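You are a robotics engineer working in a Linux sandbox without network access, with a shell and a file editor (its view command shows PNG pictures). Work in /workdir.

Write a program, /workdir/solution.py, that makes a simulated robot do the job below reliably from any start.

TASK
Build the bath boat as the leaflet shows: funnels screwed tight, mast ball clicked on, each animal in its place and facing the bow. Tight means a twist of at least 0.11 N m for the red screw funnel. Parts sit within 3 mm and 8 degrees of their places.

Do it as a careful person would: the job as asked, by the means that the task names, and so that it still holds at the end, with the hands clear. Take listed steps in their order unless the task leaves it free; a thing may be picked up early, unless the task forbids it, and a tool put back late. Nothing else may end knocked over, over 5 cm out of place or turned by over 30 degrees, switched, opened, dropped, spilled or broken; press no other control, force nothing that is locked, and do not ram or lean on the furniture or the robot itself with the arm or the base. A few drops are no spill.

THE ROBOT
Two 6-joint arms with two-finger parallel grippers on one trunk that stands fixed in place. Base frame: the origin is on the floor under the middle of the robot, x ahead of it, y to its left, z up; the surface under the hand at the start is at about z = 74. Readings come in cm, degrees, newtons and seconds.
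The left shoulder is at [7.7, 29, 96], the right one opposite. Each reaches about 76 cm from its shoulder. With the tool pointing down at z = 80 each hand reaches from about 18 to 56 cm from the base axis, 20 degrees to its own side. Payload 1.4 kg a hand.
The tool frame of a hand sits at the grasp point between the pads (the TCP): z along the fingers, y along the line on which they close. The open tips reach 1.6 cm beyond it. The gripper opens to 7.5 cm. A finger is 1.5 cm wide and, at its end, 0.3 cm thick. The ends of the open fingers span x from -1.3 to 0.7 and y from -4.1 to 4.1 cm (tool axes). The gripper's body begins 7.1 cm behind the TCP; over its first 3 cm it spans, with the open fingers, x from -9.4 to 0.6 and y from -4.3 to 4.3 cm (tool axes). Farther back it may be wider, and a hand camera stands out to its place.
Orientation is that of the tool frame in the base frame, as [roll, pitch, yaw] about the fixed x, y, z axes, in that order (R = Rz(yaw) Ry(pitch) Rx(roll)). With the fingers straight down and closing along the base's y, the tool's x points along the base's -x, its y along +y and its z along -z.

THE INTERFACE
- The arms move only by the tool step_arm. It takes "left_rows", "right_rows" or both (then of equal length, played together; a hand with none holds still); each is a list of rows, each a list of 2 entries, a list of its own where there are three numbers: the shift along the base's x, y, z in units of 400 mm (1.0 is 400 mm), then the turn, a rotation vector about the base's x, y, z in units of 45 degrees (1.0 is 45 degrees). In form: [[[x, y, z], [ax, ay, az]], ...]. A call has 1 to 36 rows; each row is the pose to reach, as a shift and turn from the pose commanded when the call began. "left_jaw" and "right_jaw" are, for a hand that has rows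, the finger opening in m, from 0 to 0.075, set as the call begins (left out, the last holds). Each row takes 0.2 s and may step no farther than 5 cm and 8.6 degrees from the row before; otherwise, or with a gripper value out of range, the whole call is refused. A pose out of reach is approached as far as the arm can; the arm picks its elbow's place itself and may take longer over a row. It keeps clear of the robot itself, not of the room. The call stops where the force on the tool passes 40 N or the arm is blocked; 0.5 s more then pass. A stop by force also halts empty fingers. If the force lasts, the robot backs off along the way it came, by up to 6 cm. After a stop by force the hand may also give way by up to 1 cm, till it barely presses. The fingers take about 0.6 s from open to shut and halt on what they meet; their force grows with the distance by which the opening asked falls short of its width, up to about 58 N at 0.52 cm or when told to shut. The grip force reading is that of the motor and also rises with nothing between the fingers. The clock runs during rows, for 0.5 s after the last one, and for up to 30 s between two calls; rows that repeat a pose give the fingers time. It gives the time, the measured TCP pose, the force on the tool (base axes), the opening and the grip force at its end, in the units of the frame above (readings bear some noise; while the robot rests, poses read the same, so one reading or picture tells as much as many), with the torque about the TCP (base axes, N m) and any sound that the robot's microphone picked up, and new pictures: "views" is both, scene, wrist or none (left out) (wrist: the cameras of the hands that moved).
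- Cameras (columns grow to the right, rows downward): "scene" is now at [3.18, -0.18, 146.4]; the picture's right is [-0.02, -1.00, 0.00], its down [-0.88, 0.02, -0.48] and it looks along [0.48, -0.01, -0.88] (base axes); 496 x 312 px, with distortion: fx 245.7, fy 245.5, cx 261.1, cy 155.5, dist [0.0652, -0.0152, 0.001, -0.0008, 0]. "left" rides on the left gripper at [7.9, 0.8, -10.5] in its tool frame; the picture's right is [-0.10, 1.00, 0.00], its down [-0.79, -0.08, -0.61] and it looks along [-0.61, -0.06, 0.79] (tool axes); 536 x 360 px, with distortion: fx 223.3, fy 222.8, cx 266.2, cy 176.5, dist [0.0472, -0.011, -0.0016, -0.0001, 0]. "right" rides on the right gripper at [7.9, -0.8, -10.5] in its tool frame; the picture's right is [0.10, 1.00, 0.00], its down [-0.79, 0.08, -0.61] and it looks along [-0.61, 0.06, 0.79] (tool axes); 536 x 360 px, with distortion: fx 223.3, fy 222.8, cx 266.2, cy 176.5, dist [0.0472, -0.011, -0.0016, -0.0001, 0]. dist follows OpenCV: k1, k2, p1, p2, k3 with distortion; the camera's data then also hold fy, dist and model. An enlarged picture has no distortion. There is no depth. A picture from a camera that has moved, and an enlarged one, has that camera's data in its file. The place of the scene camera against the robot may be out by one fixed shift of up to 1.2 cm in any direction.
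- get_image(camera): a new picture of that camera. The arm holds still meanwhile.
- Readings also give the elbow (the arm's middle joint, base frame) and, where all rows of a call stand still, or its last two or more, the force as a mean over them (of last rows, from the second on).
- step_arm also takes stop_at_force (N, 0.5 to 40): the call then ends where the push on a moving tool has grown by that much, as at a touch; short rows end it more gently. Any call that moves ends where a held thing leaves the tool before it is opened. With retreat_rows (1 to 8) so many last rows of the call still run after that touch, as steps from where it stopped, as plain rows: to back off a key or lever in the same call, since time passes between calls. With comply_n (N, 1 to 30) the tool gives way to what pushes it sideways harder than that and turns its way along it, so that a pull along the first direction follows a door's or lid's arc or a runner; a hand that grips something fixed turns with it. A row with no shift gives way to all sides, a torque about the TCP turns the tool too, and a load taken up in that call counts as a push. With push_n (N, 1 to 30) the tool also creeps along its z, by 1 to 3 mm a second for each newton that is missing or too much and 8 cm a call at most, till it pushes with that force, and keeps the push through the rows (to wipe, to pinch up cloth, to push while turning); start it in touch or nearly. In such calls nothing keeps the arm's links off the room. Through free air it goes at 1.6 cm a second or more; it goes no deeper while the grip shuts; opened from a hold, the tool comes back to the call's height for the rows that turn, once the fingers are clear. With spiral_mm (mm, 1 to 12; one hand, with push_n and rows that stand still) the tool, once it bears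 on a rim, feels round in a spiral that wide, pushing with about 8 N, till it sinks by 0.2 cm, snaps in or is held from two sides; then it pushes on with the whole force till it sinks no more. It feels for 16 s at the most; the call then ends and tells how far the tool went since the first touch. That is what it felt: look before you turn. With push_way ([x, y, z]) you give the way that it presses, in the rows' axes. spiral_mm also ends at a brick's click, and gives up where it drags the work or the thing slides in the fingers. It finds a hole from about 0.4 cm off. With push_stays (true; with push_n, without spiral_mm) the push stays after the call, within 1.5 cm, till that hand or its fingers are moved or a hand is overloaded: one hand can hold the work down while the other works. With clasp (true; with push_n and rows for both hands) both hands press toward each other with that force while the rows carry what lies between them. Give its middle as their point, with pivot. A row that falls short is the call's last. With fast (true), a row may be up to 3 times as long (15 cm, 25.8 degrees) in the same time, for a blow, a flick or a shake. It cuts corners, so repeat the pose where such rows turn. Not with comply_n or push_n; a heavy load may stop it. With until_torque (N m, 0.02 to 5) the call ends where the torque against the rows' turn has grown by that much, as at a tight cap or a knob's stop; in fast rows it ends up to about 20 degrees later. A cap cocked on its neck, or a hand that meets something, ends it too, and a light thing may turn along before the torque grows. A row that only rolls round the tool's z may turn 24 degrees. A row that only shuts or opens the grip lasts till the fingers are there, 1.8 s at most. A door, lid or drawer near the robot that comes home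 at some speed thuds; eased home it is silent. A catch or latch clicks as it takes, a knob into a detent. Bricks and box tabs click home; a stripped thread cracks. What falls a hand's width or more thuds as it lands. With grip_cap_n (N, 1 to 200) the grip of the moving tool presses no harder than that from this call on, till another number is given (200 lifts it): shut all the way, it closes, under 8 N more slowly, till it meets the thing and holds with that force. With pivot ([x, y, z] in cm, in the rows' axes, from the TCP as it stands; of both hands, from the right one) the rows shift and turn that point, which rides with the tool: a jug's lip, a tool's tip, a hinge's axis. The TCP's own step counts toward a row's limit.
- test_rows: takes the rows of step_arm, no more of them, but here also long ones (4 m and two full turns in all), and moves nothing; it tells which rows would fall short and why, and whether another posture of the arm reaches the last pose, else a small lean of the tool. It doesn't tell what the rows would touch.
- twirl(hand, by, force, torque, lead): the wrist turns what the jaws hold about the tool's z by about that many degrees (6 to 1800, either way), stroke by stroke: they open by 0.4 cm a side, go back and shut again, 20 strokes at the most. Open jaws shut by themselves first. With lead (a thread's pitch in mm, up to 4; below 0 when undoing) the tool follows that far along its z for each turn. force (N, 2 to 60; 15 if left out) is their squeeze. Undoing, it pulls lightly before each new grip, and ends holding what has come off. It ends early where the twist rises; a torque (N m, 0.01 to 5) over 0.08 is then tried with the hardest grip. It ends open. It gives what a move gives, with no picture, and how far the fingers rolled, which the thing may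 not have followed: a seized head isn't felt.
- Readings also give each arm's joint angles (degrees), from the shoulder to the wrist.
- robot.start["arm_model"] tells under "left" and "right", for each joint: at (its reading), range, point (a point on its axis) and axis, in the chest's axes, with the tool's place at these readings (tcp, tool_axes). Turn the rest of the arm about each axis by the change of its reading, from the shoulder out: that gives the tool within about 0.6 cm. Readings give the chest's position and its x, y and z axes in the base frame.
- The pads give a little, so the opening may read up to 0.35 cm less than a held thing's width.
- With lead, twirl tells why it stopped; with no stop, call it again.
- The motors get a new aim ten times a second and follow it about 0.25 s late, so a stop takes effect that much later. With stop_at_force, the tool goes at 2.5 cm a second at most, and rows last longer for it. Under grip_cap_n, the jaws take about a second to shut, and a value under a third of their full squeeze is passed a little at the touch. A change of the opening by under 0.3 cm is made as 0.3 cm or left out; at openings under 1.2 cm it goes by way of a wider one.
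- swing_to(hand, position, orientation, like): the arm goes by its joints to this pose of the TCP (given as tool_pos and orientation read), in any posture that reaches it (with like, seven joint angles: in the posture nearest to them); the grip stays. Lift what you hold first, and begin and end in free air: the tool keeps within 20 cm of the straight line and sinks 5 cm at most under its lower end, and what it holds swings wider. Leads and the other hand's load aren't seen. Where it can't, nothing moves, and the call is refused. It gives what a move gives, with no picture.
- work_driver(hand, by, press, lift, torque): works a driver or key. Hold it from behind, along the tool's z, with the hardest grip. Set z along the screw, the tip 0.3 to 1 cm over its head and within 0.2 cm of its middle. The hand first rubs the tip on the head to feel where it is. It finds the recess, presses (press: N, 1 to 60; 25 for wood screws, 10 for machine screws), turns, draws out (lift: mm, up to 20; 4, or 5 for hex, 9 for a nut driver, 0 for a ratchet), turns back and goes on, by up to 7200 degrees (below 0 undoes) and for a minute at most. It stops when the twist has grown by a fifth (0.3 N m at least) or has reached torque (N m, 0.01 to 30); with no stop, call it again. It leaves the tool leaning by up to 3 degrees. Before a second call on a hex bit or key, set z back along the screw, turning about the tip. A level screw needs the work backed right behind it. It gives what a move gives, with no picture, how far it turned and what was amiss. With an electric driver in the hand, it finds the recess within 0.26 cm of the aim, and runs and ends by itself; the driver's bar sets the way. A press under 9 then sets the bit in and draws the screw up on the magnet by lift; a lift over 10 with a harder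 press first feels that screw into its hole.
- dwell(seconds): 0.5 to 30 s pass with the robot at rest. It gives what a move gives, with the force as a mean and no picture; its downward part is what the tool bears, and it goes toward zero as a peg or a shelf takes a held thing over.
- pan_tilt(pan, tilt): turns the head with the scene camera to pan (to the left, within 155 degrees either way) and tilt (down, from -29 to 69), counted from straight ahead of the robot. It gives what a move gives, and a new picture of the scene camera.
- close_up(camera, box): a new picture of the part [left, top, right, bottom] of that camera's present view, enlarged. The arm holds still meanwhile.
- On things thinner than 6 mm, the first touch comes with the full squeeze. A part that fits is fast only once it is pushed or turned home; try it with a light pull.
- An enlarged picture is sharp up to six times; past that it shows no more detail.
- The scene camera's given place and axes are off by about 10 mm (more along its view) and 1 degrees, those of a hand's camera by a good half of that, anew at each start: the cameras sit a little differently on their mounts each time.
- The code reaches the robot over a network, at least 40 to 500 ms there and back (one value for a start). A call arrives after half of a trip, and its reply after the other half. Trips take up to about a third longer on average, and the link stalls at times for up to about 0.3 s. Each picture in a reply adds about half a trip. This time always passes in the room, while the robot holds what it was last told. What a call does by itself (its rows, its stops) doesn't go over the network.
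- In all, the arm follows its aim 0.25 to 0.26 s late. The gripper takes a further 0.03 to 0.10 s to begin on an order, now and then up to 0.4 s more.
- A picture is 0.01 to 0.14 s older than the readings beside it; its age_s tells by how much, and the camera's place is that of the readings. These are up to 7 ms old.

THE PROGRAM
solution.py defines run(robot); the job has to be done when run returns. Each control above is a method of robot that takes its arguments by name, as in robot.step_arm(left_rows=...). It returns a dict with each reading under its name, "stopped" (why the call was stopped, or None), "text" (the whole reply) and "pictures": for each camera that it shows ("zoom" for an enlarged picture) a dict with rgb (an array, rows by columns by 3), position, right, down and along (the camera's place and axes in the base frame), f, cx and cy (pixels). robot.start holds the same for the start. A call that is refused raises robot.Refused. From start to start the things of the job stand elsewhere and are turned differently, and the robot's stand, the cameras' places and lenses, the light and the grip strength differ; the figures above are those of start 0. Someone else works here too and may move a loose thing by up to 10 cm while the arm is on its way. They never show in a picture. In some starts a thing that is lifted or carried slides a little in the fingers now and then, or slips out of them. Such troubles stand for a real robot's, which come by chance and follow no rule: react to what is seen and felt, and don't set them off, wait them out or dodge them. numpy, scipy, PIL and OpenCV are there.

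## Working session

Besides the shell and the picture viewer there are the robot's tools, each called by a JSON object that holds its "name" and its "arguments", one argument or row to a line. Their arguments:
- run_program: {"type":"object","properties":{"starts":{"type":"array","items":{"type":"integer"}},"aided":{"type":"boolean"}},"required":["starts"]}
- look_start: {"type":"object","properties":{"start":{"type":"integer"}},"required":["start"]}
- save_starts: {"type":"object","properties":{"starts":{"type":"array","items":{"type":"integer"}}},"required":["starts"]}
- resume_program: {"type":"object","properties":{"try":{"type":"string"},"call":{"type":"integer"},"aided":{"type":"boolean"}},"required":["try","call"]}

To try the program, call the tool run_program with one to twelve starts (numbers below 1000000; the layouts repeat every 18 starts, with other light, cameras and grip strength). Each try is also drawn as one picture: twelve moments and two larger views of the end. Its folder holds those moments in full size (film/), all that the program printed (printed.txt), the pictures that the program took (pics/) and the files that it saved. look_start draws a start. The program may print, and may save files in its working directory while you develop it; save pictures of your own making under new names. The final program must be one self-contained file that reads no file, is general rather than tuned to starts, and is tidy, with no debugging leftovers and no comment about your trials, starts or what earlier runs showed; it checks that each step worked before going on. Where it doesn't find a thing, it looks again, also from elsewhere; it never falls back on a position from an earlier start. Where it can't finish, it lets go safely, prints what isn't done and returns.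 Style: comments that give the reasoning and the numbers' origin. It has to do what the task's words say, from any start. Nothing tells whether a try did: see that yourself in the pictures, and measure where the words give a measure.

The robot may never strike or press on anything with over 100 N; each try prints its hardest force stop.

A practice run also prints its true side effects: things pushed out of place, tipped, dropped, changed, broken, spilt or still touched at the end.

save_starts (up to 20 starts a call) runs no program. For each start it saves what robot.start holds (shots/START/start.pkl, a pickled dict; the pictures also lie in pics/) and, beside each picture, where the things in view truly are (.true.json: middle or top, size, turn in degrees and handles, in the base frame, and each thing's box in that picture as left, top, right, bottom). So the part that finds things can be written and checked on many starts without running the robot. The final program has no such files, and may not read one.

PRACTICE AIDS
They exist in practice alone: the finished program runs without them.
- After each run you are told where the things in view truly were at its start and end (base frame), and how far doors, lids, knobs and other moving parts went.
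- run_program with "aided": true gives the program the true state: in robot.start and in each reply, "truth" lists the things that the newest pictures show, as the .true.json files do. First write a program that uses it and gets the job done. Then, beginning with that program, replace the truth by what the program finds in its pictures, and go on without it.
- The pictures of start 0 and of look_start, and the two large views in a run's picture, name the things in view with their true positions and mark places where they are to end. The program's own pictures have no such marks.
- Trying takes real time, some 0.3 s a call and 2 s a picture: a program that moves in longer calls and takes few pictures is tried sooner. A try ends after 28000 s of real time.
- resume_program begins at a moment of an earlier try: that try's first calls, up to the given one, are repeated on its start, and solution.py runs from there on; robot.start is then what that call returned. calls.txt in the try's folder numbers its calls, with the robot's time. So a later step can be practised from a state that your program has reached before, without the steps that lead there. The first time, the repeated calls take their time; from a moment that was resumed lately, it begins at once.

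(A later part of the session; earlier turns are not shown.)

```bash
cd /workdir; cat src/40_vision.py
```

```text
# --------------------------------------------------------------------------
# Fitting shapes to pictures
# --------------------------------------------------------------------------

def spread(shift=0.0, turn=0.0):
    """Covariance of a pose from standard deviations (cm, degrees), one or three of each."""
    sd = np.concatenate([np.broadcast_to(shift, 3), np.radians(np.broadcast_to(turn, 3))])
    return np.diag(np.maximum(sd, 1e-5) ** 2)


class Frame:
    """A pose relative to a parent. A fit may change it if it has a covariance (in the
    parent's axes); a thing is a frame that has a shape."""

    def __init__(self, local, parent=None, doubt=None, shape=None, name=''):
        self.local, self.parent, self.doubt = local.copy(), parent, doubt
        self.shape, self.name = shape, name

    @property
    def T(self):
        return self.local if self.parent is None else self.parent.T @ self.local

    def lineage(self):
        return [self] + ([] if self.parent is None else self.parent.lineage())


def colour_features(rgb):
    """Log brightness and two chroma axes (red-green, yellow-blue) that ignore the lighting."""
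    r, g, b = rgb[..., 0], rgb[..., 1], rgb[..., 2]
    grey = (r + g + b) / 3 + 8
    return np.stack([0.6 * np.log(grey), (r - g) / grey * 0.71, (r + g - 2 * b) / grey * 0.41], -1)


PAINT_FEATURES = colour_features(np.array(list(PAINTS.values()), np.float32))


def paint_match(features, paint):
    """0 to 1: how well the chroma suits the paint. Gloss and shade change the saturation
    much more than the hue, so the saturation is judged more loosely."""
    wanted = PAINT_FEATURES[paint][..., 1:]
    strength = np.linalg.norm(wanted, axis=-1)
    way = unit(wanted)
    along = features[..., 1] * way[..., 0] + features[..., 2] * way[..., 1]
    across = features[..., 1] * way[..., 1] - features[..., 2] * way[..., 0]
    off = np.where(strength < 0.01, np.hypot(features[..., 1], features[..., 2]), across)
    loose = np.where(paint == PAINT['stripes'], 0.6, 0.07 + 0.33 * strength)
    return np.exp(-0.5 * (((along - strength) / loose) ** 2 + (off / (0.07 + 0.08 * strength)) ** 2))


class Picture:
    """An undistorted, colour-balanced picture whose camera rides on a frame."""

    def __init__(self, data, frame, balance):
        rgb = data['rgb'].astype(np.float32)
        self.f, self.centre = float(data['f']), np.array([data['cx'], data['cy']], float)
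        if data.get('dist') is not None:
            ideal = np.array([[self.f, 0, data['cx']], [0, self.f, data['cy']], [0, 0, 1]])
            real = ideal.copy()
            real[1, 1] = data.get('fy', self.f)
            maps = cv2.initUndistortRectifyMap(real, np.array(data['dist'], float), None, ideal,
                                               rgb.shape[1::-1], cv2.CV_32FC1)
            rgb = cv2.remap(rgb, *maps, cv2.INTER_CUBIC, borderMode=cv2.BORDER_REPLICATE)
        self.rgb = cv2.GaussianBlur(np.clip(rgb, 0, 255) * balance.astype(np.float32), (0, 0), 0.7)
        self.size = np.array(rgb.shape[1::-1])
        self.frame = frame

    def pixels(self, points):
        """Pixels of points given in the camera's axes."""
        return points[..., :2] / np.maximum(points[..., 2:], 0.5) * self.f + self.centre

    def project(self, points):
        return self.pixels(apply(inverse(self.frame.T), points))

    def on_plane(self, pixel, z):
        T = self.frame.T
        pixel = np.asarray(pixel, float)
        way = np.concatenate([(pixel - self.centre) / self.f, np.ones(pixel.shape[:-1] + (1,))], -1) @ T[:3, :3].T
        return T[:3, 3] + way * (z - T[2, 3]) / np.minimum(way[..., 2:], -1e-3)

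    def colours(self, pixels):
        pixels = pixels.astype(np.float32)
        return cv2.remap(self.rgb, pixels[..., 0], pixels[..., 1], cv2.INTER_LINEAR,
                         borderMode=cv2.BORDER_REPLICATE)


def camera_pose(data):
    u, _, v = np.linalg.svd(np.column_stack([data['right'], data['down'], data['along']]))
    return pose(data['position'], u @ v)


def colour_balance(rgb):
    """Channel gains that make the many nearly grey pixels (table, walls) truly grey."""
    pixels = rgb[::3, ::3].reshape(-1, 3).astype(float)
    pixels = pixels[(pixels.mean(1) > 50) & (np.ptp(pixels, axis=1) < 0.3 * pixels.mean(1))]
    return 1 / np.median(pixels / pixels.mean(1, keepdims=True), 0) if len(pixels) else np.ones(3)


def cast(picture, things, pixels):
    """All the front faces that cover these pixels: pixel index, depth, paint, thing index."""
    view = inverse(picture.frame.T)
    hits = [(np.zeros(0, int), np.zeros(0), np.zeros(0, int), np.zeros(0, int))]
    low, high = pixels.min(0), pixels.max(0)
    for number, thing in enumerate(things):
        V = apply(view @ thing.T, thing.shape.vertices)
        P = picture.pixels(V)
        if np.any(P.min(0) > high) or np.any(P.max(0) < low):
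            continue
        corners, depth = P[thing.shape.triangles], V[thing.shape.triangles, 2]
        u, v = corners[:, 1] - corners[:, 0], corners[:, 2] - corners[:, 0]
        area = u[:, 0] * v[:, 1] - u[:, 1] * v[:, 0]
        a, b = corners.min(1), corners.max(1)
        front = np.flatnonzero((area < -1e-6) & (depth.min(1) > 1) & (a < high).all(1) & (b > low).all(1))
        near = np.flatnonzero((pixels > P.min(0)).all(1) & (pixels < P.max(0)).all(1))
        x, y = pixels[near, :1], pixels[near, 1:]
        i, k = np.nonzero((x >= a[front, 0]) & (x <= b[front, 0]) & (y >= a[front, 1]) & (y <= b[front, 1]))
        i, k = near[i], front[k]
        d = pixels[i] - corners[k, 0]
        s = (d[:, 0] * v[k, 1] - d[:, 1] * v[k, 0]) / area[k]
        t = (u[k, 0] * d[:, 1] - u[k, 1] * d[:, 0]) / area[k]
        inside = (s >= 0) & (t >= 0) & (s + t <= 1)
        i, k, s, t = i[inside], k[inside], s[inside], t[inside]
        z = 1 / ((1 - s - t) / depth[k, 0] + s / depth[k, 1] + t / depth[k, 2])
        hits.append((i, z, thing.shape.face_paint[k], np.full(len(i), number)))
    return [np.concatenate(column) for column in zip(*hits)]


def nearest_paint(count, index, depth, paint):
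    result = np.full(count, PAINT['table'])
    order = np.argsort(-depth)
    result[index[order]] = paint[order]
    return result


class Outline:
    """Points on the visible edges of one thing in one picture, and where they were found."""

    def __init__(self, picture, thing, scenery, most=260):
        self.picture, self.thing = picture, thing
        shape, T = thing.shape, inverse(picture.frame.T) @ thing.T
        ends = apply(T, shape.vertices)[shape.edges]
        facing = np.einsum('efk,ek->ef', shape.normals @ T[:3, :3].T, unit(ends[:, 0]))
        front = facing < 0
        crease = shape.sharp & (facing.max(1) < -0.12)
        border = (front[:, 0] != front[:, 1]) | (shape.sharp & front.any(1) & (facing.min(1) < -0.12) & ~crease
                                                 & (np.ptp(facing, axis=1) > 1e-6))
        P = picture.pixels(ends)
        chosen = np.flatnonzero((crease | border) & (ends[:, :, 2].min(1) > 1)
                                & (P.max(1) > 0).all(1) & (P.min(1) < picture.size).all(1))
        spans = np.linalg.norm(P[chosen, 1] - P[chosen, 0], axis=1)
        total = np.concatenate([[0], np.cumsum(spans)])
        stations = np.arange(1.5, total[-1], max(3.0, total[-1] / (8 * most)))
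        k = np.searchsorted(total, stations) - 1
        edge, share = chosen[k], (stations - total[k]) / spans[k]
        points = ends[edge, 0] + share[:, None] * (ends[edge, 1] - ends[edge, 0])
        pixels = picture.pixels(points)
        keep = np.flatnonzero((pixels > 4).all(1) & (pixels < picture.size - 5).all(1))
        keep = keep[np.linspace(0, len(keep) - 1, min(len(keep), 2 * most)).astype(int)]
        edge, share, points, pixels = edge[keep], share[keep], points[keep], pixels[keep]
        way = unit(P[edge, 1] - P[edge, 0])
        # The normal points from the better-seen face (inside) to what lies beyond the edge.
        first = facing[edge, 0] <= facing[edge, 1]
        normal = np.column_stack([-way[:, 1], way[:, 0]]) * np.where(first, 1, -1)[:, None]
        inside = shape.paints[edge, np.where(first, 0, 1)]
        outside = shape.paints[edge, np.where(first, 1, 0)]
        n = len(edge)
        hidden = np.zeros(n, bool)
        if n:
            probes = np.vstack([pixels + 0.3 * normal, pixels + 2.5 * normal, pixels - 2.5 * normal])
            i, z, paint, owner = cast(picture, scenery, probes)
            own = owner == scenery.index(thing)
            margin = np.where(own, 0.06, 0.1) + np.where(i < n, 1.5, 9) * z / picture.f
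            hidden[i[(z < points[i % n, 2] - margin) & ((i < n) | ~own)] % n] = True
            beyond = (i >= n) & (i < 2 * n)
            outside = np.where(crease[edge], outside, nearest_paint(n, i[beyond] - n, z[beyond], paint[beyond]))
        keep = ~hidden & (inside != PAINT['any'])
        self.edge, self.share, self.normal = edge[keep], share[keep], normal[keep]
        self.inside, self.outside = inside[keep], outside[keep]
        self.points = apply(inverse(T), points[keep])
        self.faint, self.border = self.inside == self.outside, ~crease[self.edge]
        self.found, self.weight = pixels[keep], np.zeros(keep.sum())

    def search(self, reach):
        """Look along each normal for the step that best suits the paints on its two sides."""
        if not len(self.points):
            return
        pixels = self.picture.project(apply(self.thing.T, self.points))
        t = np.arange(-reach - 3, reach + 4, dtype=float)
        line = pixels[:, None] + t[None, :, None] * self.normal[:, None]
        beside = self.normal[:, None, ::-1] * (1, -1)
        rgb = sum(self.picture.colours(line + k * beside) for k in (-1, 0, 1)) / 3
        features = colour_features(rgb)
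        step = features[:, 2:-4] - features[:, 4:-2]
        size = np.linalg.norm(step, axis=2)
        expected = (PAINT_FEATURES[self.inside] - PAINT_FEATURES[self.outside]) * (0.5, 1, 1)
        agreement = np.einsum('ntk,nk->nt', step, unit(expected))
        striped = (self.inside == PAINT['stripes']) | (self.outside == PAINT['stripes'])
        agreement[striped] = np.maximum(agreement[striped], 0.5 * size[striped])
        score = np.where(self.faint[:, None], size, np.maximum(agreement, 0) + 0.15 * size)
        score = score / (score + np.where(self.faint, 0.04, 0.1)[:, None])
        score *= 0.08 + paint_match(features[:, :-6], self.inside[:, None])
        score *= 0.35 + 0.65 * paint_match(features[:, 6:], self.outside[:, None])
        score *= np.exp(-0.5 * (t[3:-3] / (1.2 * reach)) ** 2)
        # The edge itself is at the nearest peak of the plain gradient: chroma would bias it.
        gradient = np.linalg.norm(rgb[:, 2:] - rgb[:, :-2], axis=2)
        rows = np.arange(len(pixels))
        best = score.argmax(1)
        quality = score[rows, best]
        k = best + 1 + np.stack([gradient[rows, best + j] for j in (1, 2, 3)]).argmax(0)
        a, b, c = gradient[rows, k - 1], gradient[rows, k], gradient[rows, k + 1]
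        offset = t[k + 1] + np.clip(0.5 * (a - c) / np.minimum(a - 2 * b + c, -1e-6), -0.6, 0.6)
        self.found = pixels + offset[:, None] * self.normal
        self.weight = np.clip((quality - 0.12) / 0.35, 0, 1) * ((b >= a) & (b >= c))
        self.weight *= np.where(self.faint, 0.5 if reach <= 5 else 0.1, 1.0)

    def residuals(self):
        """Pixels from each point to its edge, the points, and how a shift of them tells on it."""
        world = apply(self.thing.T, self.points)
        C = self.picture.frame.T
        X = apply(inverse(C), world)
        r = np.sum((self.found - self.picture.pixels(X)) * self.normal, 1)
        slope = np.column_stack([self.normal, -np.sum(self.normal * X[:, :2], 1) / X[:, 2]])
        return r, world, slope * (self.picture.f / X[:, 2:]) @ C[:3, :3].T

    def tolerance(self):
        """Pixels by which a true edge may be off: noise, and 0.15 mm of error in the shape."""
        distance = length(self.thing.T[:3, 3] - self.picture.frame.T[:3, 3])
        return math.hypot(0.45, 0.015 * self.picture.f / distance)


class Fit:
    """Moves all doubtful frames till the things' edges lie on those of the pictures."""

    def __init__(self, pictures, things, others=(), reaches=(12, 6, 3), most=260, groups=()):
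        """others only hide things. groups are further (pictures, things, others)."""
        pairs = [(picture, thing, list(dict.fromkeys([*things, *others])))
                 for pictures, things, others in [(pictures, things, others), *groups]
                 for picture in pictures for thing in things]
        frames = [frame for picture, thing, _ in pairs for frame in thing.lineage() + picture.frame.lineage()]
        self.free = [frame for frame in dict.fromkeys(frames) if frame.doubt is not None]
        self.prior = [frame.local.copy() for frame in self.free]
        for reach in reaches:
            self.outlines = [Outline(*pair, most) for pair in pairs]
            self.outlines = [outline for outline in self.outlines if len(outline.points) > 3]
            for repeat in range(2):
                for outline in self.outlines:
                    outline.search(int(reach))
                for scale in (1.0, 0.5, 0.3)[repeat:]:
                    self._step(reach * scale)

    def equations(self, outline, width):
        r, world, slope = outline.residuals()
        sigma = outline.tolerance()
        weight = outline.weight / (1 + (r / max(width * 0.6, 1.3 * sigma)) ** 2) ** 2
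        # Errors along an outline are shared, so it counts as 40 independent points at most.
        weight *= min(1.0, 40 / len(r)) / sigma ** 2
        J = np.zeros((len(r), 6 * len(self.free)))
        of_thing, of_camera = outline.thing.lineage(), outline.picture.frame.lineage()
        for n, frame in enumerate(self.free):
            sign = (frame in of_thing) - (frame in of_camera)
            if sign:
                axes = np.eye(3) if frame.parent is None else frame.parent.T[:3, :3]
                J[:, 6 * n:6 * n + 3] = sign * slope @ axes
                J[:, 6 * n + 3:6 * n + 6] = sign * np.cross(world - frame.T[:3, 3], slope) @ axes
        return J, r, weight

    def prior_equations(self):
        H, g = np.zeros((6 * len(self.free),) * 2), np.zeros(6 * len(self.free))
        for n, (frame, prior) in enumerate(zip(self.free, self.prior)):
            block = slice(6 * n, 6 * n + 6)
            H[block, block] = np.linalg.inv(frame.doubt)
            g[block] = H[block, block] @ difference(prior, frame.local)
        return H, g

    def _step(self, width):
        H, g = self.prior_equations()
        for outline in self.outlines:
            J, r, weight = self.equations(outline, width)
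            # Blur or the model may make a whole outline too wide: that much is not read as depth.
            rim = weight * outline.border
            wider = J.T @ rim / (rim.sum() + (0.7 * outline.tolerance()) ** -2)
            H += J.T @ (J * weight[:, None]) - np.outer(wider, J.T @ rim)
            g += J.T @ (r * weight) - wider * (rim @ r)
        self.information = H
        for frame, d in zip(self.free, np.linalg.solve(H, g).reshape(-1, 6)):
            frame.local = nudged(frame.local, d)

    def doubt(self, frame):
        n = 6 * self.free.index(frame)
        return np.linalg.inv(self.information)[n:n + 6, n:n + 6]

    def support(self, thing):
        """The share of the thing's clear edges that were found in place, and their number."""
        good = count = 0.0
        for outline in self.outlines:
            if outline.thing is thing:
                worth = np.where(outline.faint, 0.15, 1.0)
                close = np.abs(outline.residuals()[0]) < 2.5 * outline.tolerance()
                good += np.sum(worth * (close & (outline.weight > 0.2)))
                count += worth.sum()
        return good / max(count, 8.0), count


def seek(picture, thing, others, radius, yaws=(0,), grain=0.12):
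    """Coarse search: slides the thing's outline over the picture, within radius (cm) of where
    it is thought to be and turned by each of the yaws. Gives (score, pose), the best first."""
    start = thing.local.copy()
    middle = thing.shape.vertices.mean(0)
    distance = length(apply(thing.T, middle) - picture.frame.T[:3, 3])
    step = max(1.0, grain * picture.f / distance)
    small = cv2.resize(picture.rgb, None, fx=1 / step, fy=1 / step, interpolation=cv2.INTER_AREA)
    n = int(radius * picture.f / distance / step) + 1
    features = np.pad(colour_features(small), ((n + 3, n + 3), (n + 3, n + 3), (0, 0)), mode='edge')
    matches, results = {}, []
    scenery = [thing] + [other for other in others if other is not thing]
    penalty = 1 - 0.1 * np.add.outer(*[np.linspace(-1, 1, 2 * n + 1, dtype=np.float32) ** 2] * 2)
    for yaw in yaws:
        thing.local = start @ upright(0, 0, 0, yaw)
        outline = Outline(picture, thing, scenery, 45)
        clear = np.flatnonzero(~outline.faint)
        if len(clear) < 8:
            continue
        total = np.zeros((2 * n + 1, 2 * n + 1), np.float32)
        for k in clear:
            inside, outside = outline.inside[k], outline.outside[k]
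            if (inside, outside) not in matches:
                way = unit((PAINT_FEATURES[inside] - PAINT_FEATURES[outside]) * (0.5, 1, 1))
                matches[inside, outside] = (paint_match(features, inside).astype(np.float32),
                                            (features @ way).astype(np.float32))
            match, contrast = matches[inside, outside]
            a, b = [np.s_[y:y + 2 * n + 1, x:x + 2 * n + 1] for x, y in
                    (np.rint((outline.found[k] + 0.5) / step + 2.5 + s * outline.normal[k]).astype(int)
                     for s in (-1.2, 1.2))]
            rise = np.maximum(contrast[a] - contrast[b], 0)
            total += match[a] * rise / (rise + 0.1)
        total *= penalty / len(clear)
        y, x = np.unravel_index(total.argmax(), total.shape)
        here = apply(thing.T, middle)
        there = picture.on_plane(picture.project(here) + step * np.array([x - n, y - n]), here[2])
        results.append((float(total[y, x]), shifted(thing.T, there - here)))
    thing.local = start
    return sorted(results, key=lambda result: -result[0])
```

```bash
cd /workdir; cat src/42_eyes.py src/45_arm.py
```

```text
class Eye:
    """One of the three cameras; frame is where it truly is."""

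    def __init__(self, robot, name, frame, data):
        self.robot, self.name, self.frame = robot, name, frame
        self.balance = colour_balance(data['rgb'])
        self.lens = Picture(data, frame, self.balance)
        self.k1, self.k2 = data['dist'][:2] if data.get('dist') is not None else (0, 0)

    def whole(self):
        return Picture(self.robot.get_image(camera=self.name)['pictures'][self.name], self.frame, self.balance)

    def zoom(self, points, margin=0.5):
        """An enlarged picture of the points and of margin (cm) around them."""
        lens = self.lens
        X = apply(inverse(self.frame.T), points)
        ideal = np.clip(lens.pixels(X) - lens.centre, -1.5 * lens.f, 1.5 * lens.f)
        r2 = np.sum(ideal ** 2, 1, keepdims=True) / lens.f ** 2
        pixels = np.clip(lens.centre + ideal * (1 + self.k1 * r2 + self.k2 * r2 ** 2), 0, lens.size)
        pad = margin * lens.f / max(np.median(X[:, 2]), 5)
        low, high = pixels.min(0) - pad, pixels.max(0) + pad
        size = lens.size * np.clip(((high - low) / lens.size).max(), 1 / 6, 1)   # sharp up to six times
        corner = np.clip((low + high - size) / 2, 0, lens.size - size)
        box = [round(float(v), 1) for v in (*corner, *(corner + size))]
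        return Picture(self.robot.close_up(camera=self.name, box=box)['pictures']['zoom'], self.frame, self.balance)


class Part(Frame):
    """A part of the boat. known: its place has been seen. done: it sits on the boat."""

    def __init__(self, name, kind):
        super().__init__(np.eye(4), shape=kind.shape, name=name)
        self.kind, self.known, self.done = kind, False, False

    def attach(self, parent):
        self.local, self.parent = self.T if parent is None else inverse(parent.T) @ self.T, parent

    def points(self):
        return apply(self.T, self.kind.points)


def on_table(shift, turn):
    """The doubt of something that stands flat on the table."""
    return spread((shift, shift, 0.01), (0.05, 0.05, turn))


def colour_share(picture, thing, others):
    """How much of what should be seen of the thing has its colours and stands out from the ground."""
    outline = picture.project(apply(thing.T, thing.shape.vertices))
    axes = np.linspace(np.maximum(outline.min(0) - 4, 0), np.minimum(outline.max(0) + 4, picture.size - 1), 28).T
    grid = np.stack(np.meshgrid(*axes), -1).reshape(-1, 2)
    index, depth, paint, owner = cast(picture, [thing] + [other for other in others if other is not thing], grid)
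    paints = nearest_paint(len(grid), index, depth, np.where(owner == 0, paint, PAINT['any']))
    ground = paints == PAINT['table']
    seen = ~ground & (paints != PAINT['any'])
    if seen.sum() < 8:
        return 0.0
    features = colour_features(picture.colours(grid[None])[0])
    match = paint_match(features[seen], paints[seen])
    if ground.sum() > 8:
        match *= np.clip(np.linalg.norm(features[seen] - np.median(features[ground], 0), axis=1) / 0.15, 0, 1)
    return float(match.mean())


def recognise(picture, part, others, radius, turn=180):
    """Seeks a part that stands on the table, within radius (cm) and turn (degrees) of where it
    is thought to be. Leaves it at the best place and gives that place's merit, 0 to 1."""
    kind = part.kind
    step = 5 if kind.radius > 10 else 10 if kind.radius > 2.7 else 20
    half = min(turn, kind.symmetry / 2)
    yaws = [0] if kind.symmetry == ROUND else np.arange(-half, half + 1, step)
    best = (0.0, part.local)
    tried = []
    for score, T in seek(picture, part, others, radius, yaws, max(0.12, kind.radius / 35)):
        if len(tried) == 3 or tried and score < 0.75 * tried[0][0]:
            break
        if all(abs(wrapped(yaw_of(T) - yaw, kind.symmetry)) > 2 * step for _, yaw in tried):
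            tried.append((score, yaw_of(T)))
            part.local, part.doubt = T, on_table(1, 0.01 if kind.symmetry == ROUND else 10)
            scale = picture.f / length(T[:3, 3] - picture.frame.T[:3, 3])
            reach = max(4, scale * max(0.25, kind.radius / 18))
            fit = Fit([picture], [part], others, (reach, max(3, reach / 2.5)), 90)
            support, count = fit.support(part)
            merit = support * min(1, count / 30) * math.sqrt(colour_share(picture, part, others))
            best = max(best, (merit, part.local), key=lambda entry: entry[0])
    part.local, part.doubt = best[1], None
    return best[0]


class Plan:
    """The table from straight above, put together from pictures; rows run along x."""

    CELL, NEAR, FAR, SIDE = 0.25, 16, 88, 64

    def __init__(self, pictures):
        self.picture = pictures[0]
        x, y = np.meshgrid(np.arange(self.NEAR, self.FAR, self.CELL), np.arange(-self.SIDE, self.SIDE, self.CELL),
                           indexing='ij')
        self.points = np.stack([x, y, np.full(x.shape, TABLE + 1)], -1)
        self.rgb, self.seen = np.zeros(x.shape + (3,), np.float32), np.zeros(x.shape, bool)
        for picture in pictures:
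            pixels = picture.project(self.points)
            inside = ((pixels > 1) & (pixels < picture.size - 2)).all(-1)
            self.rgb[inside] = picture.colours(pixels)[inside]
            self.seen |= inside
        self.table = np.median(self.rgb[self.seen], 0)
        self.features = colour_features(self.rgb)
        change = self.features - colour_features(self.table)
        self.lightness, self.chroma = change[..., 0], np.hypot(change[..., 1], change[..., 2])

    def disc(self, radius):
        return cv2.getStructuringElement(cv2.MORPH_ELLIPSE, (2 * int(radius / self.CELL) + 1,) * 2)

    def cover(self, things):
        """The cells that these things hide, or that no picture shows."""
        mask = np.zeros(self.seen.shape, np.uint8)
        for thing in things:
            pixels = self.picture.project(apply(thing.T, thing.shape.vertices))
            cells = (self.picture.on_plane(pixels, TABLE + 1)[:, 1::-1] - (-self.SIDE, self.NEAR)) / self.CELL
            cv2.fillConvexPoly(mask, cv2.convexHull(np.clip(cells, -5000, 5000).astype(np.int32)), 1)
        return (cv2.dilate(mask, self.disc(0.5)) > 0) | ~self.seen

    def closed(self, mask, radius):
        return cv2.morphologyEx(mask.astype(np.uint8), cv2.MORPH_CLOSE, self.disc(radius))

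    def foreign(self, things):
        """Cells that are plainly not table; darker ones may be shadows."""
        return self.closed(((self.lightness > 0.13) | (self.chroma > 0.08)) & ~self.cover(things), 1)

    def beyond(self, things):
        """The leaflet and the floor: foreign patches far wider than any loose part."""
        return cv2.morphologyEx(self.foreign(things), cv2.MORPH_OPEN, self.disc(7))

    def patches(self, mask, least):
        """Middles and inner radii of the patches whose inner radius is at least that (cm)."""
        depth = cv2.GaussianBlur(cv2.distanceTransform(mask, cv2.DIST_L2, 5) * self.CELL, (0, 0), 4 * least)
        peaks = np.argwhere((depth > least) & (depth == cv2.dilate(depth, self.disc(1))))
        found = []
        for cell in sorted(map(tuple, peaks), key=lambda cell: -depth[cell]):
            if all(length(self.points[cell] - point) > 1.3 * size + 1 for point, size in found):
                found.append((self.points[cell], depth[cell]))
        return found

    def spots(self, things, kinds):
        """For each patch that none of the things explains, the kinds whose size and colours it has."""
        free = ~self.cover(things)
        coloured = (self.chroma > 0.11) & free
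        if min(kind.radius for kind in kinds) > 10:
            searches = [(self.closed(coloured, 1.3), 2.5, kinds)]
        else:
            free &= self.beyond(things) == 0
            plain = np.where(free & ~coloured, self.lightness, 0)
            ground = cv2.medianBlur((plain * 200 + 128).clip(0, 255).astype(np.uint8), 55) / 200 - 0.64
            pale = free & ~coloured & (plain > ground + 0.075) & (ground < 0.08)
            searches = [(self.closed(coloured & free, 0.8), 0.33, [kind for kind in kinds if not kind.grey]),
                        (self.closed(pale, 0.8), 0.5, [kind for kind in kinds if kind.grey])]
        for mask, least, sought in searches:
            for spot, size in self.patches(mask, least):
                near = self.features[np.linalg.norm(self.points - spot, axis=-1) < max(size, 0.8)]
                yield spot, [kind for kind in sought if 0.3 * kind.girth < size < 1.6 * kind.girth + 0.4 and np.mean(
                    np.max([paint_match(near, paint) for paint in kind.paints], 0) > 0.4) > 0.3]

    def walls(self, things):
        """The leaflet as a row of upright blocks, 30 cm high; floor beside the table is none."""
        mask = self.foreign(things) & cv2.dilate(self.beyond(things), self.disc(5))
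        blocks = []
        for first in range(0, mask.shape[1], 12):
            rows = np.flatnonzero(mask[:, first:first + 12].sum(1) > 3)
            if len(rows) and self.points[rows[0], first, 0] > 45:
                x, y = self.points[rows[0], first, :2]
                blocks.append((x + 10, y + 1.5, 1, 0, TABLE + 30, 10.5, 1.5, 0))
        return np.array(blocks, np.float32).reshape(-1, 8)


def survey(eye, parts, scenery, area=None):
    """Finds the parts whose places aren't known, the two large ones first. Gives the plan."""
    if area is None:
        plan = Plan([eye.zoom([(x, y, TABLE) for x in (Plan.NEAR, Plan.FAR) for y in (-2 * side, side * Plan.SIDE)])
                     for side in (1, -1)])
    else:
        plan = Plan([eye.whole()])
    for large in (True, False):
        wanted = [part for part in parts if not part.known and (part.kind.radius > 10) == large]
        others = scenery + [part for part in parts if part.known]
        candidates = []
        sample = {part.kind: part for part in wanted}
        for spot, kinds in plan.spots(others, list(sample)) if wanted else []:
            picture = eye.zoom([spot], 22 if large else 11) if kinds else None
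            for kind in kinds:
                part = sample[kind]
                at = picture.on_plane(picture.project(spot), TABLE + kind.bulk)
                part.parent, part.local = None, upright(at[0], at[1], TABLE)
                merit = recognise(picture, part, others, 1.5 + kind.radius / 3)
                candidates.append((merit, part.name, part.local))
        taken = []
        for merit, name, T in sorted(candidates, key=lambda candidate: -candidate[0]):
            part = next((part for part in wanted if part.name == name and not part.known), None)
            if part and merit > 0.4 and all(length(T[:3, 3] - other.T[:3, 3]) > other.kind.girth + 1 for other in taken):
                part.local, part.known = T, True
                taken.append(part)
        trace('survey', candidates, parts, plan)
    return plan
# --------------------------------------------------------------------------
# One arm: where its hand truly is, and how to move it against its friction
# --------------------------------------------------------------------------

class Trouble(Exception):
    """A move didn't go as planned; the step it belongs to looks again and starts over."""


class Arm:
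    # A sliding joint trails its command by this much (measured in slow back-and-forth moves).
    BAND = np.radians([0.3, 0.58, 0.4, 0.48, 0.53, 0.45])
    # The joints' stiffness in N m per rad, from how far they give under a push.
    STIFFNESS = np.array([80.0, 80, 80, 10, 10, 10])
    USUAL_GRAVITY = np.array([0, 8, 5.5, 0.2, 0, 0])
    # What calibration finds: six joint offsets, the sag of shoulder and elbow per N m, and the
    # shift (cm) and tilt of the arm's foot. Their usual values, and how far they may be off.
    USUAL_ERRORS = np.radians([0] * 6 + [0.05, 0.05] + [0] * 5)
    ERROR_SPREAD = np.concatenate([np.radians([0.5, 0.5, 0.5, 3, 3, 3, 0.03, 0.04]), (1.2, 0.5, 0.4), (0.01, 0.01)])

    def __init__(self, robot, side):
        start = robot.start
        self.robot, self.side, self.sign = robot, side, 1 if side == 'left' else -1
        self.linkage = Linkage(start['arm_model'][side], np.array(start['chest position']))
        self.errors = self.USUAL_ERRORS.copy()
        self.drift = np.zeros(6)      # what the last look added to the hand's pose, good nearby
        self.drift_at = np.zeros(3)
        self.bias = np.zeros(6)       # added to commands: shift in base axes, turn in tool axes
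        self.hand = Frame(np.eye(4), shape=hand_shape())
        self.fingers = [Frame(np.eye(4), self.hand, shape=finger_shape(s)) for s in (1, -1)]
        self.forearm = Frame(np.eye(4), shape=Shape().prism(circle(4.5, n=8), -3, 28, 'any'))
        self.held = None
        self.take_readings(start)
        self.aim, self.target = self.linkage.forward(self.q), self.q.copy()
        self.nominal_mount = inverse(self.aim) @ camera_pose(start['pictures'][side])
        self.camera = Frame(self.nominal_mount, self.hand)

    # ---- the hand's true pose ----

    def error_terms(self, q):
        """How the offsets and the sag tell on the six joints."""
        load = self.linkage.gravity(q) - self.USUAL_GRAVITY
        return np.column_stack([np.eye(6), np.diag(load)[:, 1:3]])

    def footing(self):
        base = self.linkage.base
        return pose(base + self.errors[8:11], rotation((*self.errors[11:], 0))) @ pose(-base)

    def modelled(self, q):
        return self.footing() @ self.linkage.forward(q + self.error_terms(q) @ self.errors[:8])

    def jacobian(self, q, point=None):
        """The linkage's, for the true arm and a true point."""
        return self.linkage.jacobian(q + self.errors[:6], point if point is None else point - self.errors[8:11])

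    def error_jacobian(self, q, point):
        """How each calibrated error moves a point that rides with the hand."""
        tilts = np.vstack([np.cross(np.eye(3)[:2], point - self.linkage.base).T, np.eye(3)[:, :2]])
        return np.column_stack([self.jacobian(q, point) @ self.error_terms(q), np.eye(6)[:, :3], tilts])

    def posture(self, T):
        """Joint readings at which the hand truly is at T."""
        near = length(T[:3, 3] - self.drift_at) < 14
        q = self.linkage.backward(inverse(self.footing()) @ (nudged(T, -self.drift) if near else T))
        return q - self.error_terms(q) @ self.errors[:8]

    def postures(self, poses):
        """The same for many poses, without the small terms."""
        return self.linkage.backward(inverse(self.footing()) @ poses) - self.errors[:6]

    def take_readings(self, reply):
        roll, pitch, yaw = reply[self.side + '_orientation']
        self.q = self.linkage.backward(
            pose(reply[self.side + '_tool_pos'], about('z', yaw) @ about('y', pitch) @ about('x', roll)))
        self.opening = reply[self.side + '_grip_width']
        self.update_frames()

    def update_frames(self):
        T = self.modelled(self.q)
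        if length(T[:3, 3] - self.drift_at) > 14:
            self.drift = np.zeros(6)
        self.hand.local = nudged(T, self.drift)
        for finger, side in zip(self.fingers, (1, -1)):
            finger.local = pose((0, side * self.opening / 2, 0))
        _, elbow, wrist, _ = self.linkage.joints(self.q)
        self.forearm.local = pose(elbow, turns(2, self.q[0]) @ turns(1, self.q[1] + self.q[2]))

    def keep_drift(self):
        """Remember where a fit has put the hand."""
        self.drift = difference(self.hand.local, self.modelled(self.q))
        self.drift_at = self.hand.local[:3, 3].copy()

    # ---- motion ----

    def send(self, commands, **options):
        """Play joint commands, one a row."""
        poses = [self.aim]
        for T in self.linkage.forward(np.array(commands)):
            T = pose(T[:3, 3] + self.bias[:3], T[:3, :3] @ rotation(self.bias[3:]))
            last, d = poses[-1], difference(T, poses[-1])
            n = int(max(length(d[:3]) / 4.8, math.degrees(length(d[3:])) / 8.3)) + 1   # a row's limits
            poses += [between(last, T, (k + 1) / n) for k in range(n)]
        poses = poses[1:]
        while poses:
            moves = [difference(T, self.aim) for T in poses[:36]]
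            moves = list(itertools.takewhile(lambda d: length(d[3:]) < 2.8, moves))
            rows = [[list(d[:3] / 40), list(np.degrees(d[3:]) / 45)] for d in moves]
            reply = self.robot.step_arm(**{self.side + '_rows': rows}, **options)
            self.aim, poses = poses[len(rows) - 1], poses[len(rows):]
            self.take_readings(reply)
            if reply['stopped'] or any('out of reach' in key for key in reply):
                self.resume_from_readings()
                raise Trouble(f"the {self.side} arm stopped short ({reply['stopped'] or 'out of reach'})")
        self.command = np.array(commands[-1])
        return reply

    def resume_from_readings(self):
        """After a stop the robot's own aim is about where the arm stands."""
        self.aim, self.bias = self.linkage.forward(self.q), np.zeros(6)
        self.target, self.command = self.q.copy(), self.q.copy()

    def follow(self, postures, **options):
        """Go through postures, each joint led by its friction band while it has to move."""
        postures = np.array(postures)
        steps = np.diff(np.vstack([self.target, postures]), axis=0)
        moving = np.abs(steps).sum(0) > math.radians(0.2)
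        reply = self.send(postures + np.sign(steps) * moving * self.BAND, **options)
        self.target = postures[-1]
        return reply

    def travel(self, corners, pace=3.0, **options):
        """Go by the joints through these postures, easing in and out, at pace cm a row at most."""
        corners = np.array([self.target] + list(corners))
        places = self.linkage.forward(corners)[:, :3, 3]
        spans = np.maximum(np.linalg.norm(np.diff(places, axis=0), axis=1) / pace,
                           np.degrees(np.abs(np.diff(corners, axis=0))).max(1) / (2 * pace)) + 1e-6
        marks = np.concatenate([[0], np.cumsum(spans)])
        t = np.arange(1, int(marks[-1]) + 5)
        speed = np.minimum(1, np.minimum(t, t[::-1]) / 4)
        at = np.cumsum(speed) / speed.sum() * marks[-1]
        self.follow(np.column_stack([np.interp(at, marks, column) for column in corners.T]), **options)

    def slide(self, T, pace=0.6, **options):
        """A straight line to the true pose T, at pace cm a row."""
        A, B = self.linkage.forward(self.target), self.linkage.forward(self.posture(T))
        d = difference(B, A)
        n = int(max(length(d[:3]), math.degrees(length(d[3:])) / 4) / pace) + 2
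        self.follow([self.linkage.backward(between(A, B, (k + 1) / n)) for k in range(n)], **options)

    def stroke(self, T, rise=1.2, free=True, tip=None):
        """Arrive exactly. From rest the joints break loose by half a degree at a time, but a
        short brisk stroke in which every joint slides ends within about 0.4 mm each time. So
        the hand backs up by rise and comes down again, while azimuth and wrist move against
        each other so that the tip keeps to its line. In free air the miss is learnt."""
        q = self.posture(T)
        back = self.posture(raised(T, rise)) - q
        if self.linkage.margin(q + back) < -4 or np.abs(back).max() > 0.2:
            back = np.radians([0, -1, 0.7, 0.7, 0, 0])   # near full stretch: lift from the shoulder
        back[1:4] += np.sign(back[1:4]) * np.maximum(0, np.radians([0.3, 0.4, 0.6]) - np.abs(back[1:4]))
        sideways = turns(2, q[0])[:, 1] @ self.jacobian(q, tip)[:3]
        back[0], back[5] = math.radians(0.45), math.radians(1)
        back[4] = np.clip(-(sideways[0] * back[0] + sideways[5] * back[5]) / sideways[4], -0.03, 0.03)
        lead = np.sign(back) * self.BAND
        top = q + back
        self.send([(self.target + top) / 2 + lead, top + lead, top + lead]
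                  + [q + back * share - lead for share in (2 / 3, 1 / 3, 0)])
        self.target = q
        miss = difference(self.linkage.forward(q), self.linkage.forward(self.q))
        if free:
            gain = np.where(np.abs(miss) > [0.15] * 3 + [0.01] * 3, 0.9, 0.5)
            miss = np.clip(miss * gain, -1.5, 1.5)
            self.bias += np.concatenate([miss[:3], miss[3:] @ self.hand.T[:3, :3]])
        return length(miss[:3])

    def set_jaws(self, opening, rows=4, **options):
        """Open or shut (cm) without moving; the joints' commands go to the middle of their bands."""
        options[self.side + '_jaw'] = float(np.clip(opening, 0, 7.5)) / 100
        return self.send([self.target] * rows, **options)
```

```bash
cd /workdir; cat src/50_room.py src/55_bench.py
```

```text
# --------------------------------------------------------------------------
# Keeping clear. The arm is a set of spheres. Everything else is a set of columns that rise
# from the table, so a pose that is clear can also be left straight upward.
# A column is a row of x, y, cos and sin of its yaw, top, half length, half width, corner radius.
# --------------------------------------------------------------------------

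# The robot's own crossbar and the feet of its arms.
ROBOT_COLUMNS = np.array([(4, 0, 1, 0, 92, 9.5, 38, 0), (6, 30, 1, 0, 103, 5.5, 5.5, 5.5),
                          (6, -30, 1, 0, 103, 5.5, 5.5, 5.5)], np.float32)


def hand_spheres():
    """Rows of x, y, z, radius and finger (1, -1, or 0 for the rest), with the fingers shut.
    The body's and the camera's spheres are half a centimetre oversize."""
    rows = []
    for z, count in ((1.42, 2), (0.9, 3), (0.3, 3), (-0.5, 3), (-1.4, 4), (-2.5, 4), (-3.9, 4), (-5.6, 4)):
        back, front, inner, outer = [np.interp(z, FINGER[:, 0], column) for column in FINGER.T[1:]]
        thick = max((outer - inner) / 2, 0.16)
        for x, r in zip(np.linspace(front - thick, back + 0.2, count), np.linspace(thick, 0.2, count)):
            rows += [(x, side * (inner + r), z, r, side) for side in (1, -1)]
    rows += [(x, y, -8.7, 2.0, 0) for x in (-7.9, -5.5, -3.2, -0.9) for y in (-3.2, -1.1, 1.1, 3.2)]
    rows += [(-4.4, 0, z, r, 0) for z, r in ((-13, 3.9), (-18, 4.5), (-24, 5))]
    rows += [(x, 0, z, 1.5, 0) for x, z in ((1, -12.7), (3.3, -12.2), (5.6, -11.7))]
    rows += [(8.2, y, -11.2, 2.4, 0) for y in (0.6, -0.6)]
    return np.array(rows, np.float32)


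HAND = hand_spheres()


def part_columns(part):
    T = part.T
    if lean_of(T) > 15:
        points = part.points()
        middle = (points.min(0) + points.max(0)) / 2
        r = np.linalg.norm(points[:, :2] - middle[:2], axis=1).max()
        return np.array([(middle[0], middle[1], 1, 0, points[:, 2].max(), r, r, r)], np.float32)
    blocks = part.kind.blocks
    tops = apply(T, blocks[:, [0, 1, 3]])
    return np.column_stack([tops[:, :2], np.tile(unit(T[:2, 0]), (len(blocks), 1)), tops[:, 2],
                            blocks[:, 4:]]).astype(np.float32)


def hand_middles(T, opening):
    """The middles of the hand's spheres at many poses: poses x spheres x 3."""
    local = HAND[:, :3] + np.zeros((len(T), 1, 3))
    local[..., 1] += np.reshape(opening, (-1, 1)) * HAND[:, 4] / 2
    return local @ T[:, :3, :3].transpose(0, 2, 1) + T[:, None, :3, 3]


def arm_spheres(arm, q, opening, load=None):
    """Middles and radii of the hand, the forearm and a held part, at many postures."""
    true = q + arm.errors[:6]
    T, joints = arm.footing() @ arm.linkage.forward(true), apply(arm.footing(), arm.linkage.joints(true))
    forearm = joints[:, 2:3] + np.array([0.25, 0.5, 0.75])[:, None] * (joints[:, 1:2] - joints[:, 2:3])
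    middles, radii = [hand_middles(T, opening), forearm], [HAND[:, 3], [5, 5, 5]]
    if load is not None:
        middles.append(apply(load.local, load.kind.points) @ T[:, :3, :3].transpose(0, 2, 1) + T[:, None, :3, 3])
        radii.append(np.full(len(load.kind.points), 0.1))
    return np.concatenate(middles, 1).astype(np.float32), np.concatenate(radii).astype(np.float32)


def arm_columns(arm):
    """The other arm as an obstacle."""
    middles, radii = arm_spheres(arm, arm.q[None], arm.opening)
    large = radii > 1.4
    r = radii[large] + 1
    columns = np.column_stack([middles[0, large, :2], r * 0 + 1, r * 0, middles[0, large, 2] + r, r, r, r])
    return np.vstack([columns, (*arm.hand.T[:2, 3], 1, 0, arm.hand.T[2, 3] + 3, 4, 4, 4)]).astype(np.float32)


def clearance(middles, radii, columns, horizon=3.0):
    """For each posture the least distance (cm) to a column, up to the horizon."""
    least = np.full(len(middles), horizon, np.float32)
    low, high = (middles - radii[:, None]).min(0), (middles + radii[:, None]).max(0)
    for x, y, c, s, top, long, wide, corner in columns:
        extent = math.hypot(long, wide) + horizon
        near = np.flatnonzero((low[:, 0] < x + extent) & (high[:, 0] > x - extent) & (low[:, 1] < y + extent)
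                              & (high[:, 1] > y - extent) & (low[:, 2] < top + horizon))
        if len(near):
            dx, dy, dz = (middles[:, near] - np.float32([x, y, top])).transpose(2, 0, 1)
            u, v = np.abs(c * dx + s * dy) - (long - corner), np.abs(c * dy - s * dx) - (wide - corner)
            side = np.hypot(np.maximum(u, 0), np.maximum(v, 0)) + np.minimum(np.maximum(u, v), 0) - corner
            d = np.hypot(np.maximum(side, 0), np.maximum(dz, 0)) + np.minimum(np.maximum(side, dz), 0)
            least = np.minimum(least, (d - radii[near]).min(1))
    return least


def over_table(middles, radii):
    return (middles[..., 2] - radii).min(1) - TABLE


def lifted(arm, q, rise):
    """The posture that much higher; at the edge of the reach it draws in as it rises."""
    linkage = arm.linkage
    return q if rise < 0.1 else np.clip(linkage.backward(raised(linkage.forward(q), rise)), linkage.LOW, linkage.HIGH)


def route(arm, goal, columns, wanted=2.5):
    """Corners of a way to the goal: up, across by the joints, and down. The lowest way that
    keeps the wanted distance (cm) is taken."""
    ends = np.array([arm.target, goal])
    heights = arm.linkage.forward(ends)[:, 2, 3]

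    def room(a, b, n):
        middles, radii = arm_spheres(arm, np.linspace(a, b, n), arm.opening, arm.held)
        return np.minimum(clearance(middles, radii, columns, wanted + 1), over_table(middles, radii))

    at_ends = np.minimum(room(*ends, 2), wanted / 2)
    ways = []
    for rise in (0, 2, 4, 7, 10, 14, 18, 23):
        up = [lifted(arm, q, min(heights.max() + rise - z, 25)) for q, z in zip(ends, heights)]
        spare = min(room(*up, 40).min() - wanted,
                    *(room(q, top, 6).min() - least + 0.3 for q, top, least in zip(ends, up, at_ends)))
        ways.append((spare, up + [goal]))
        if spare >= 0:
            break
    spare, corners = max(ways, key=lambda way: way[0])
    if spare < 0.4 - wanted:
        raise Trouble(f'the {arm.side} arm has no clear way')
    return corners
# --------------------------------------------------------------------------
# The workplace: arms, cameras and parts, and how they are measured against each other
# --------------------------------------------------------------------------

PLAY = np.radians([0.12, 0.08, 0.08, 0.12, 0.15, 0.15])   # of each joint, left over after calibration


class Bench:
    def __init__(self, robot):
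        self.robot = robot
        self.arms = [Arm(robot, 'left'), Arm(robot, 'right')]
        for arm in self.arms:
            arm.eye = Eye(robot, arm.side, arm.camera, robot.start['pictures'][arm.side])
        self.kinds = all_kinds()
        self.parts = [Part(name, self.kinds[name]) for name in list(self.kinds) + ['funnel', 'buoy']]
        self.hull, self.deck = self.parts[:2]
        self.walls = np.zeros((0, 8), np.float32)
        self.head = self.plan = self.first_seen = None
        self.front = None   # the table reaches at least this near, since parts stood there

    def other(self, arm):
        return self.arms[arm is self.arms[0]]

    def arm_things(self):
        return [thing for arm in self.arms for thing in [arm.hand, arm.forearm] + arm.fingers]

    def scenery(self):
        return self.arm_things() + [part for part in self.parts if part.known]

    def columns(self, arm, without=(), other_arm=True):
        """Everything that is in this arm's way."""
        parts = [part for part in self.parts if part.known and part is not arm.held and part not in without]
        return np.vstack([ROBOT_COLUMNS, self.walls] + [part_columns(part) for part in parts]
                         + ([arm_columns(self.other(arm))] if other_arm else []))

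    def go(self, arm, q, wanted=2.5):
        if np.abs(q - arm.target).max() > 1e-3:
            arm.travel(route(arm, q, self.columns(arm), wanted), 2.2 if arm.held else 3.2)

    def park(self, arm):
        """Beside the table's near corner, where the arm hides nothing."""
        self.go(arm, arm.linkage.backward(hand_pose((22, 46 * arm.sign, 98), 45 * arm.sign, 15)))

    def hand_doubt(self, arm, scale=1.0):
        J = arm.jacobian(arm.q) * PLAY
        return scale ** 2 * (J @ J.T + spread(0.03, 0.05))

    def survey(self):
        """Look over the table with the head's camera for all parts whose places aren't known."""
        self.plan = survey(self.head, self.parts, self.arm_things())

    # ---- calibration ----

    def set_up(self):
        """The hands are centimetres from where they are read, and the cameras sit askew. All of
        that is measured first, with the deck and the hull as landmarks."""
        for arm in self.arms:
            self.park(arm)
        data = self.robot.pan_tilt(pan=0, tilt=55)['pictures']['scene']
        self.head = Eye(self.robot, 'scene', Frame(camera_pose(data)), data)
        self.survey()
        if not (self.hull.known and self.deck.known):
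            raise Trouble("the hull or the deck isn't to be seen")
        self.walls = self.plan.walls(self.scenery())
        self.first_seen = [self.deck.local, self.hull.local]
        sightings = []
        for arm in self.arms:
            for number, q in enumerate(self.viewpoints(arm)):
                self.go(arm, q, 4)
                arm.stroke(arm.modelled(q))
                if number == 0:
                    self.find_mount(arm)
                sightings += self.sight_landmarks(arm, first=not any(s[0] is arm for s in sightings))
                self.adjust(sightings)
            self.park(arm)
        if min(sum(s[0] is arm for s in sightings) for arm in self.arms) < 3:
            raise Trouble("a hand's camera didn't recognise the deck")
        self.align_head()
        self.front = min(part.points()[:, 0].min() for part in self.parts if part.known and not part.kind.grey)

    def viewpoints(self, arm, count=7):
        """Postures, as unlike as may be, with the deck or the hull in the part of the picture
        that the fingers leave free."""
        random = np.random.default_rng(0)
        columns = self.columns(arm)
        found = []
        for number in range(1500):
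            landmark = self.deck if number % 3 else self.hull
            camera = hand_pose((0, 0, 0), arm.sign * random.uniform(-140, 50), random.uniform(-5, 45)) \
                @ pose(R=about('x', random.uniform(-15, 15))) @ arm.nominal_mount
            sight = camera[:3, :3] @ unit(np.array([0, -0.27, 1]))
            camera[:3, 3] = apply(landmark.T, landmark.kind.middle) - sight * random.uniform(22, 30)
            q = arm.linkage.backward(camera @ inverse(arm.nominal_mount))
            if arm.linkage.margin(q) > 6 and q[2] > 0.45 and sight[2] < -0.7:
                found.append((q, landmark is self.deck))
        q = np.array([entry[0] for entry in found])
        middles, radii = arm_spheres(arm, q, 7.5)
        clear = (clearance(middles, radii, columns, 6) > 5) & (over_table(middles, radii) > 9)
        of_deck = np.array([entry[1] for entry in found])[clear]
        q = q[clear]
        weights = np.array([2, 2, 1.5, 0.7, 0.7, 0.5])
        chosen = [q[of_deck][np.argmin(np.abs(q[of_deck] - np.median(q[of_deck], 0)) @ weights)]]
        while len(chosen) < count:
            chosen.append(q[np.argmax(np.min([np.linalg.norm((q - c) * weights, axis=1) for c in chosen], 0))])
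        return chosen[:1] + sorted(chosen[1:], key=lambda posture: posture[5])

    def find_mount(self, arm):
        """Where the camera sits on the hand, from the outlines of the hand's own fingers."""
        views = []
        for opening in (2.0, 7.5):
            arm.set_jaws(opening, 5)
            fingers = [Frame(finger.local, shape=finger.shape) for finger in arm.fingers]
            views.append((arm.eye.whole(), arm.eye.zoom([apply(arm.hand.T, (-1, y, 0)) for y in (-5, 5)]), fingers))
        body = Frame(np.eye(4), shape=arm.hand.shape)
        mount = Frame(arm.nominal_mount)
        for whole, close, _ in views:
            whole.frame = close.frame = mount
        best = None
        for start in (0, -0.6, 0.6):   # along the fingers the fit has false minima
            mount.local, mount.doubt = shifted(arm.nominal_mount, (0, 0, start)), spread(0.6, 0.01)
            Fit([], [], reaches=(24, 18, 12, 8, 5), groups=[([whole], fingers, [body]) for whole, _, fingers in views])
            mount.doubt = spread(0.3, 0.3)
            fit = Fit([], [], reaches=(6, 4, 3), groups=[(view[:2], view[2], [body]) for view in views])
            support = np.mean([fit.support(finger)[0] for view in views for finger in view[2]])
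            trace('mount', arm, fit, mount, support)
            if best is None or support > best[0]:
                best = support, mount.local
        arm.camera.local = best[1]

    def sight_landmarks(self, arm, first):
        """The deck's and the hull's poses in the hand's axes, with their doubts."""
        picture, scenery = arm.eye.whole(), self.scenery()
        if first:
            truth = self.deck.local
            results = seek(picture, self.deck, scenery, 6, range(-12, 13, 3), 0.25)
            if not results:
                return []
            arm.hand.local = truth @ inverse(results[0][1]) @ arm.hand.local
        arm.hand.doubt = spread(1, 4) if first else self.hand_doubt(arm, 4)
        landmarks = [self.deck, self.hull]
        Fit([picture], landmarks[:1] if first else landmarks, scenery, (24, 16, 10, 6) if first else (14, 8))
        arm.hand.doubt = None
        seen = []
        for landmark in landmarks:
            probe = Frame(landmark.T, doubt=spread(1, 3), shape=landmark.shape)
            fit = Fit([picture], [probe], [thing for thing in scenery if thing is not landmark], (8, 4, 3), 400)
            support, count = fit.support(probe)
            trace('landmark', arm, fit, landmark, support, count)
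            if support > 0.55 and count > 120:
                seen.append((landmark, inverse(arm.hand.T) @ probe.T, fit.doubt(probe) * 2 + spread(0.01, 0.03)))
        return [(arm, arm.q, seen)] if seen else []

    def adjust(self, sightings):
        """Least squares for both arms' errors and the places of the two landmarks."""
        landmarks, flat, m = [self.deck, self.hull], [0, 1, 5], len(Arm.ERROR_SPREAD)
        prior = np.concatenate([Arm.ERROR_SPREAD] * 2 + [(1.2, 1.2, 0.015)] * 2)
        for _ in range(4):
            now = np.concatenate([arm.errors - Arm.USUAL_ERRORS for arm in self.arms]
                                 + [difference(a.local, b)[flat] for a, b in zip(landmarks, self.first_seen)])
            H, g, misses = np.diag(prior ** -2.0), -now / prior ** 2, []
            for arm, q, seen in sightings:
                hand, n = arm.modelled(q), 6 * len(seen)
                r, J, C = np.zeros(n), np.zeros((n, len(prior))), np.zeros((n, n))
                columns = m * self.arms.index(arm) + np.arange(m)
                for k, (landmark, relative, doubt) in enumerate(seen):
                    rows, T = slice(6 * k, 6 * k + 6), hand @ relative
                    r[rows], C[rows, rows] = difference(landmark.T, T), doubt
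                    J[rows, columns] = arm.error_jacobian(q, T[:3, 3])
                    J[rows, 2 * m + 3 * landmarks.index(landmark) + np.arange(3)] = -np.eye(6)[:, flat]
                play = J[:, columns[:6]] * PLAY
                W = np.linalg.inv(C + play @ play.T)
                misses.append(r @ W @ r / n)
                W /= 1 + misses[-1] / 4   # a bad sighting counts less
                H, g = H + J.T @ W @ J, g + J.T @ W @ r
            step = np.linalg.solve(H, g)
            for arm, change in zip(self.arms, step[:2 * m].reshape(2, m)):
                arm.errors = arm.errors + change
            for landmark, change in zip(landmarks, step[2 * m:].reshape(2, 3)):
                landmark.local = nudged(landmark.local, np.eye(6)[:, flat] @ change)
        for arm in self.arms:
            arm.update_frames()
        trace('adjust', self, misses)

    def align_head(self):
        """Fit the head's camera to the landmarks, and put the other parts where it then sees them."""
        camera, landmarks = self.head.frame, [self.deck, self.hull]
        loose = [part for part in self.parts if part.known and part not in landmarks]
        pixels = [self.head.lens.project(part.T[:3, 3]) for part in loose]
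        before = camera.local
        camera.local = self.deck.local @ inverse(self.first_seen[0]) @ camera.local
        picture = self.head.zoom(np.vstack([part.points() for part in landmarks]), 2)
        camera.doubt = spread(1, 1)
        fit = Fit([picture], landmarks, self.scenery(), (12, 6, 3, 3), 500)
        camera.doubt = None
        for part, pixel in zip(loose, pixels):
            part.local = pose(self.head.lens.on_plane(pixel, TABLE), part.local[:3, :3])
        self.walls[:, :2] += (self.deck.local - self.first_seen[0])[:2, 3]
        trace('head', self, fit, before)
```

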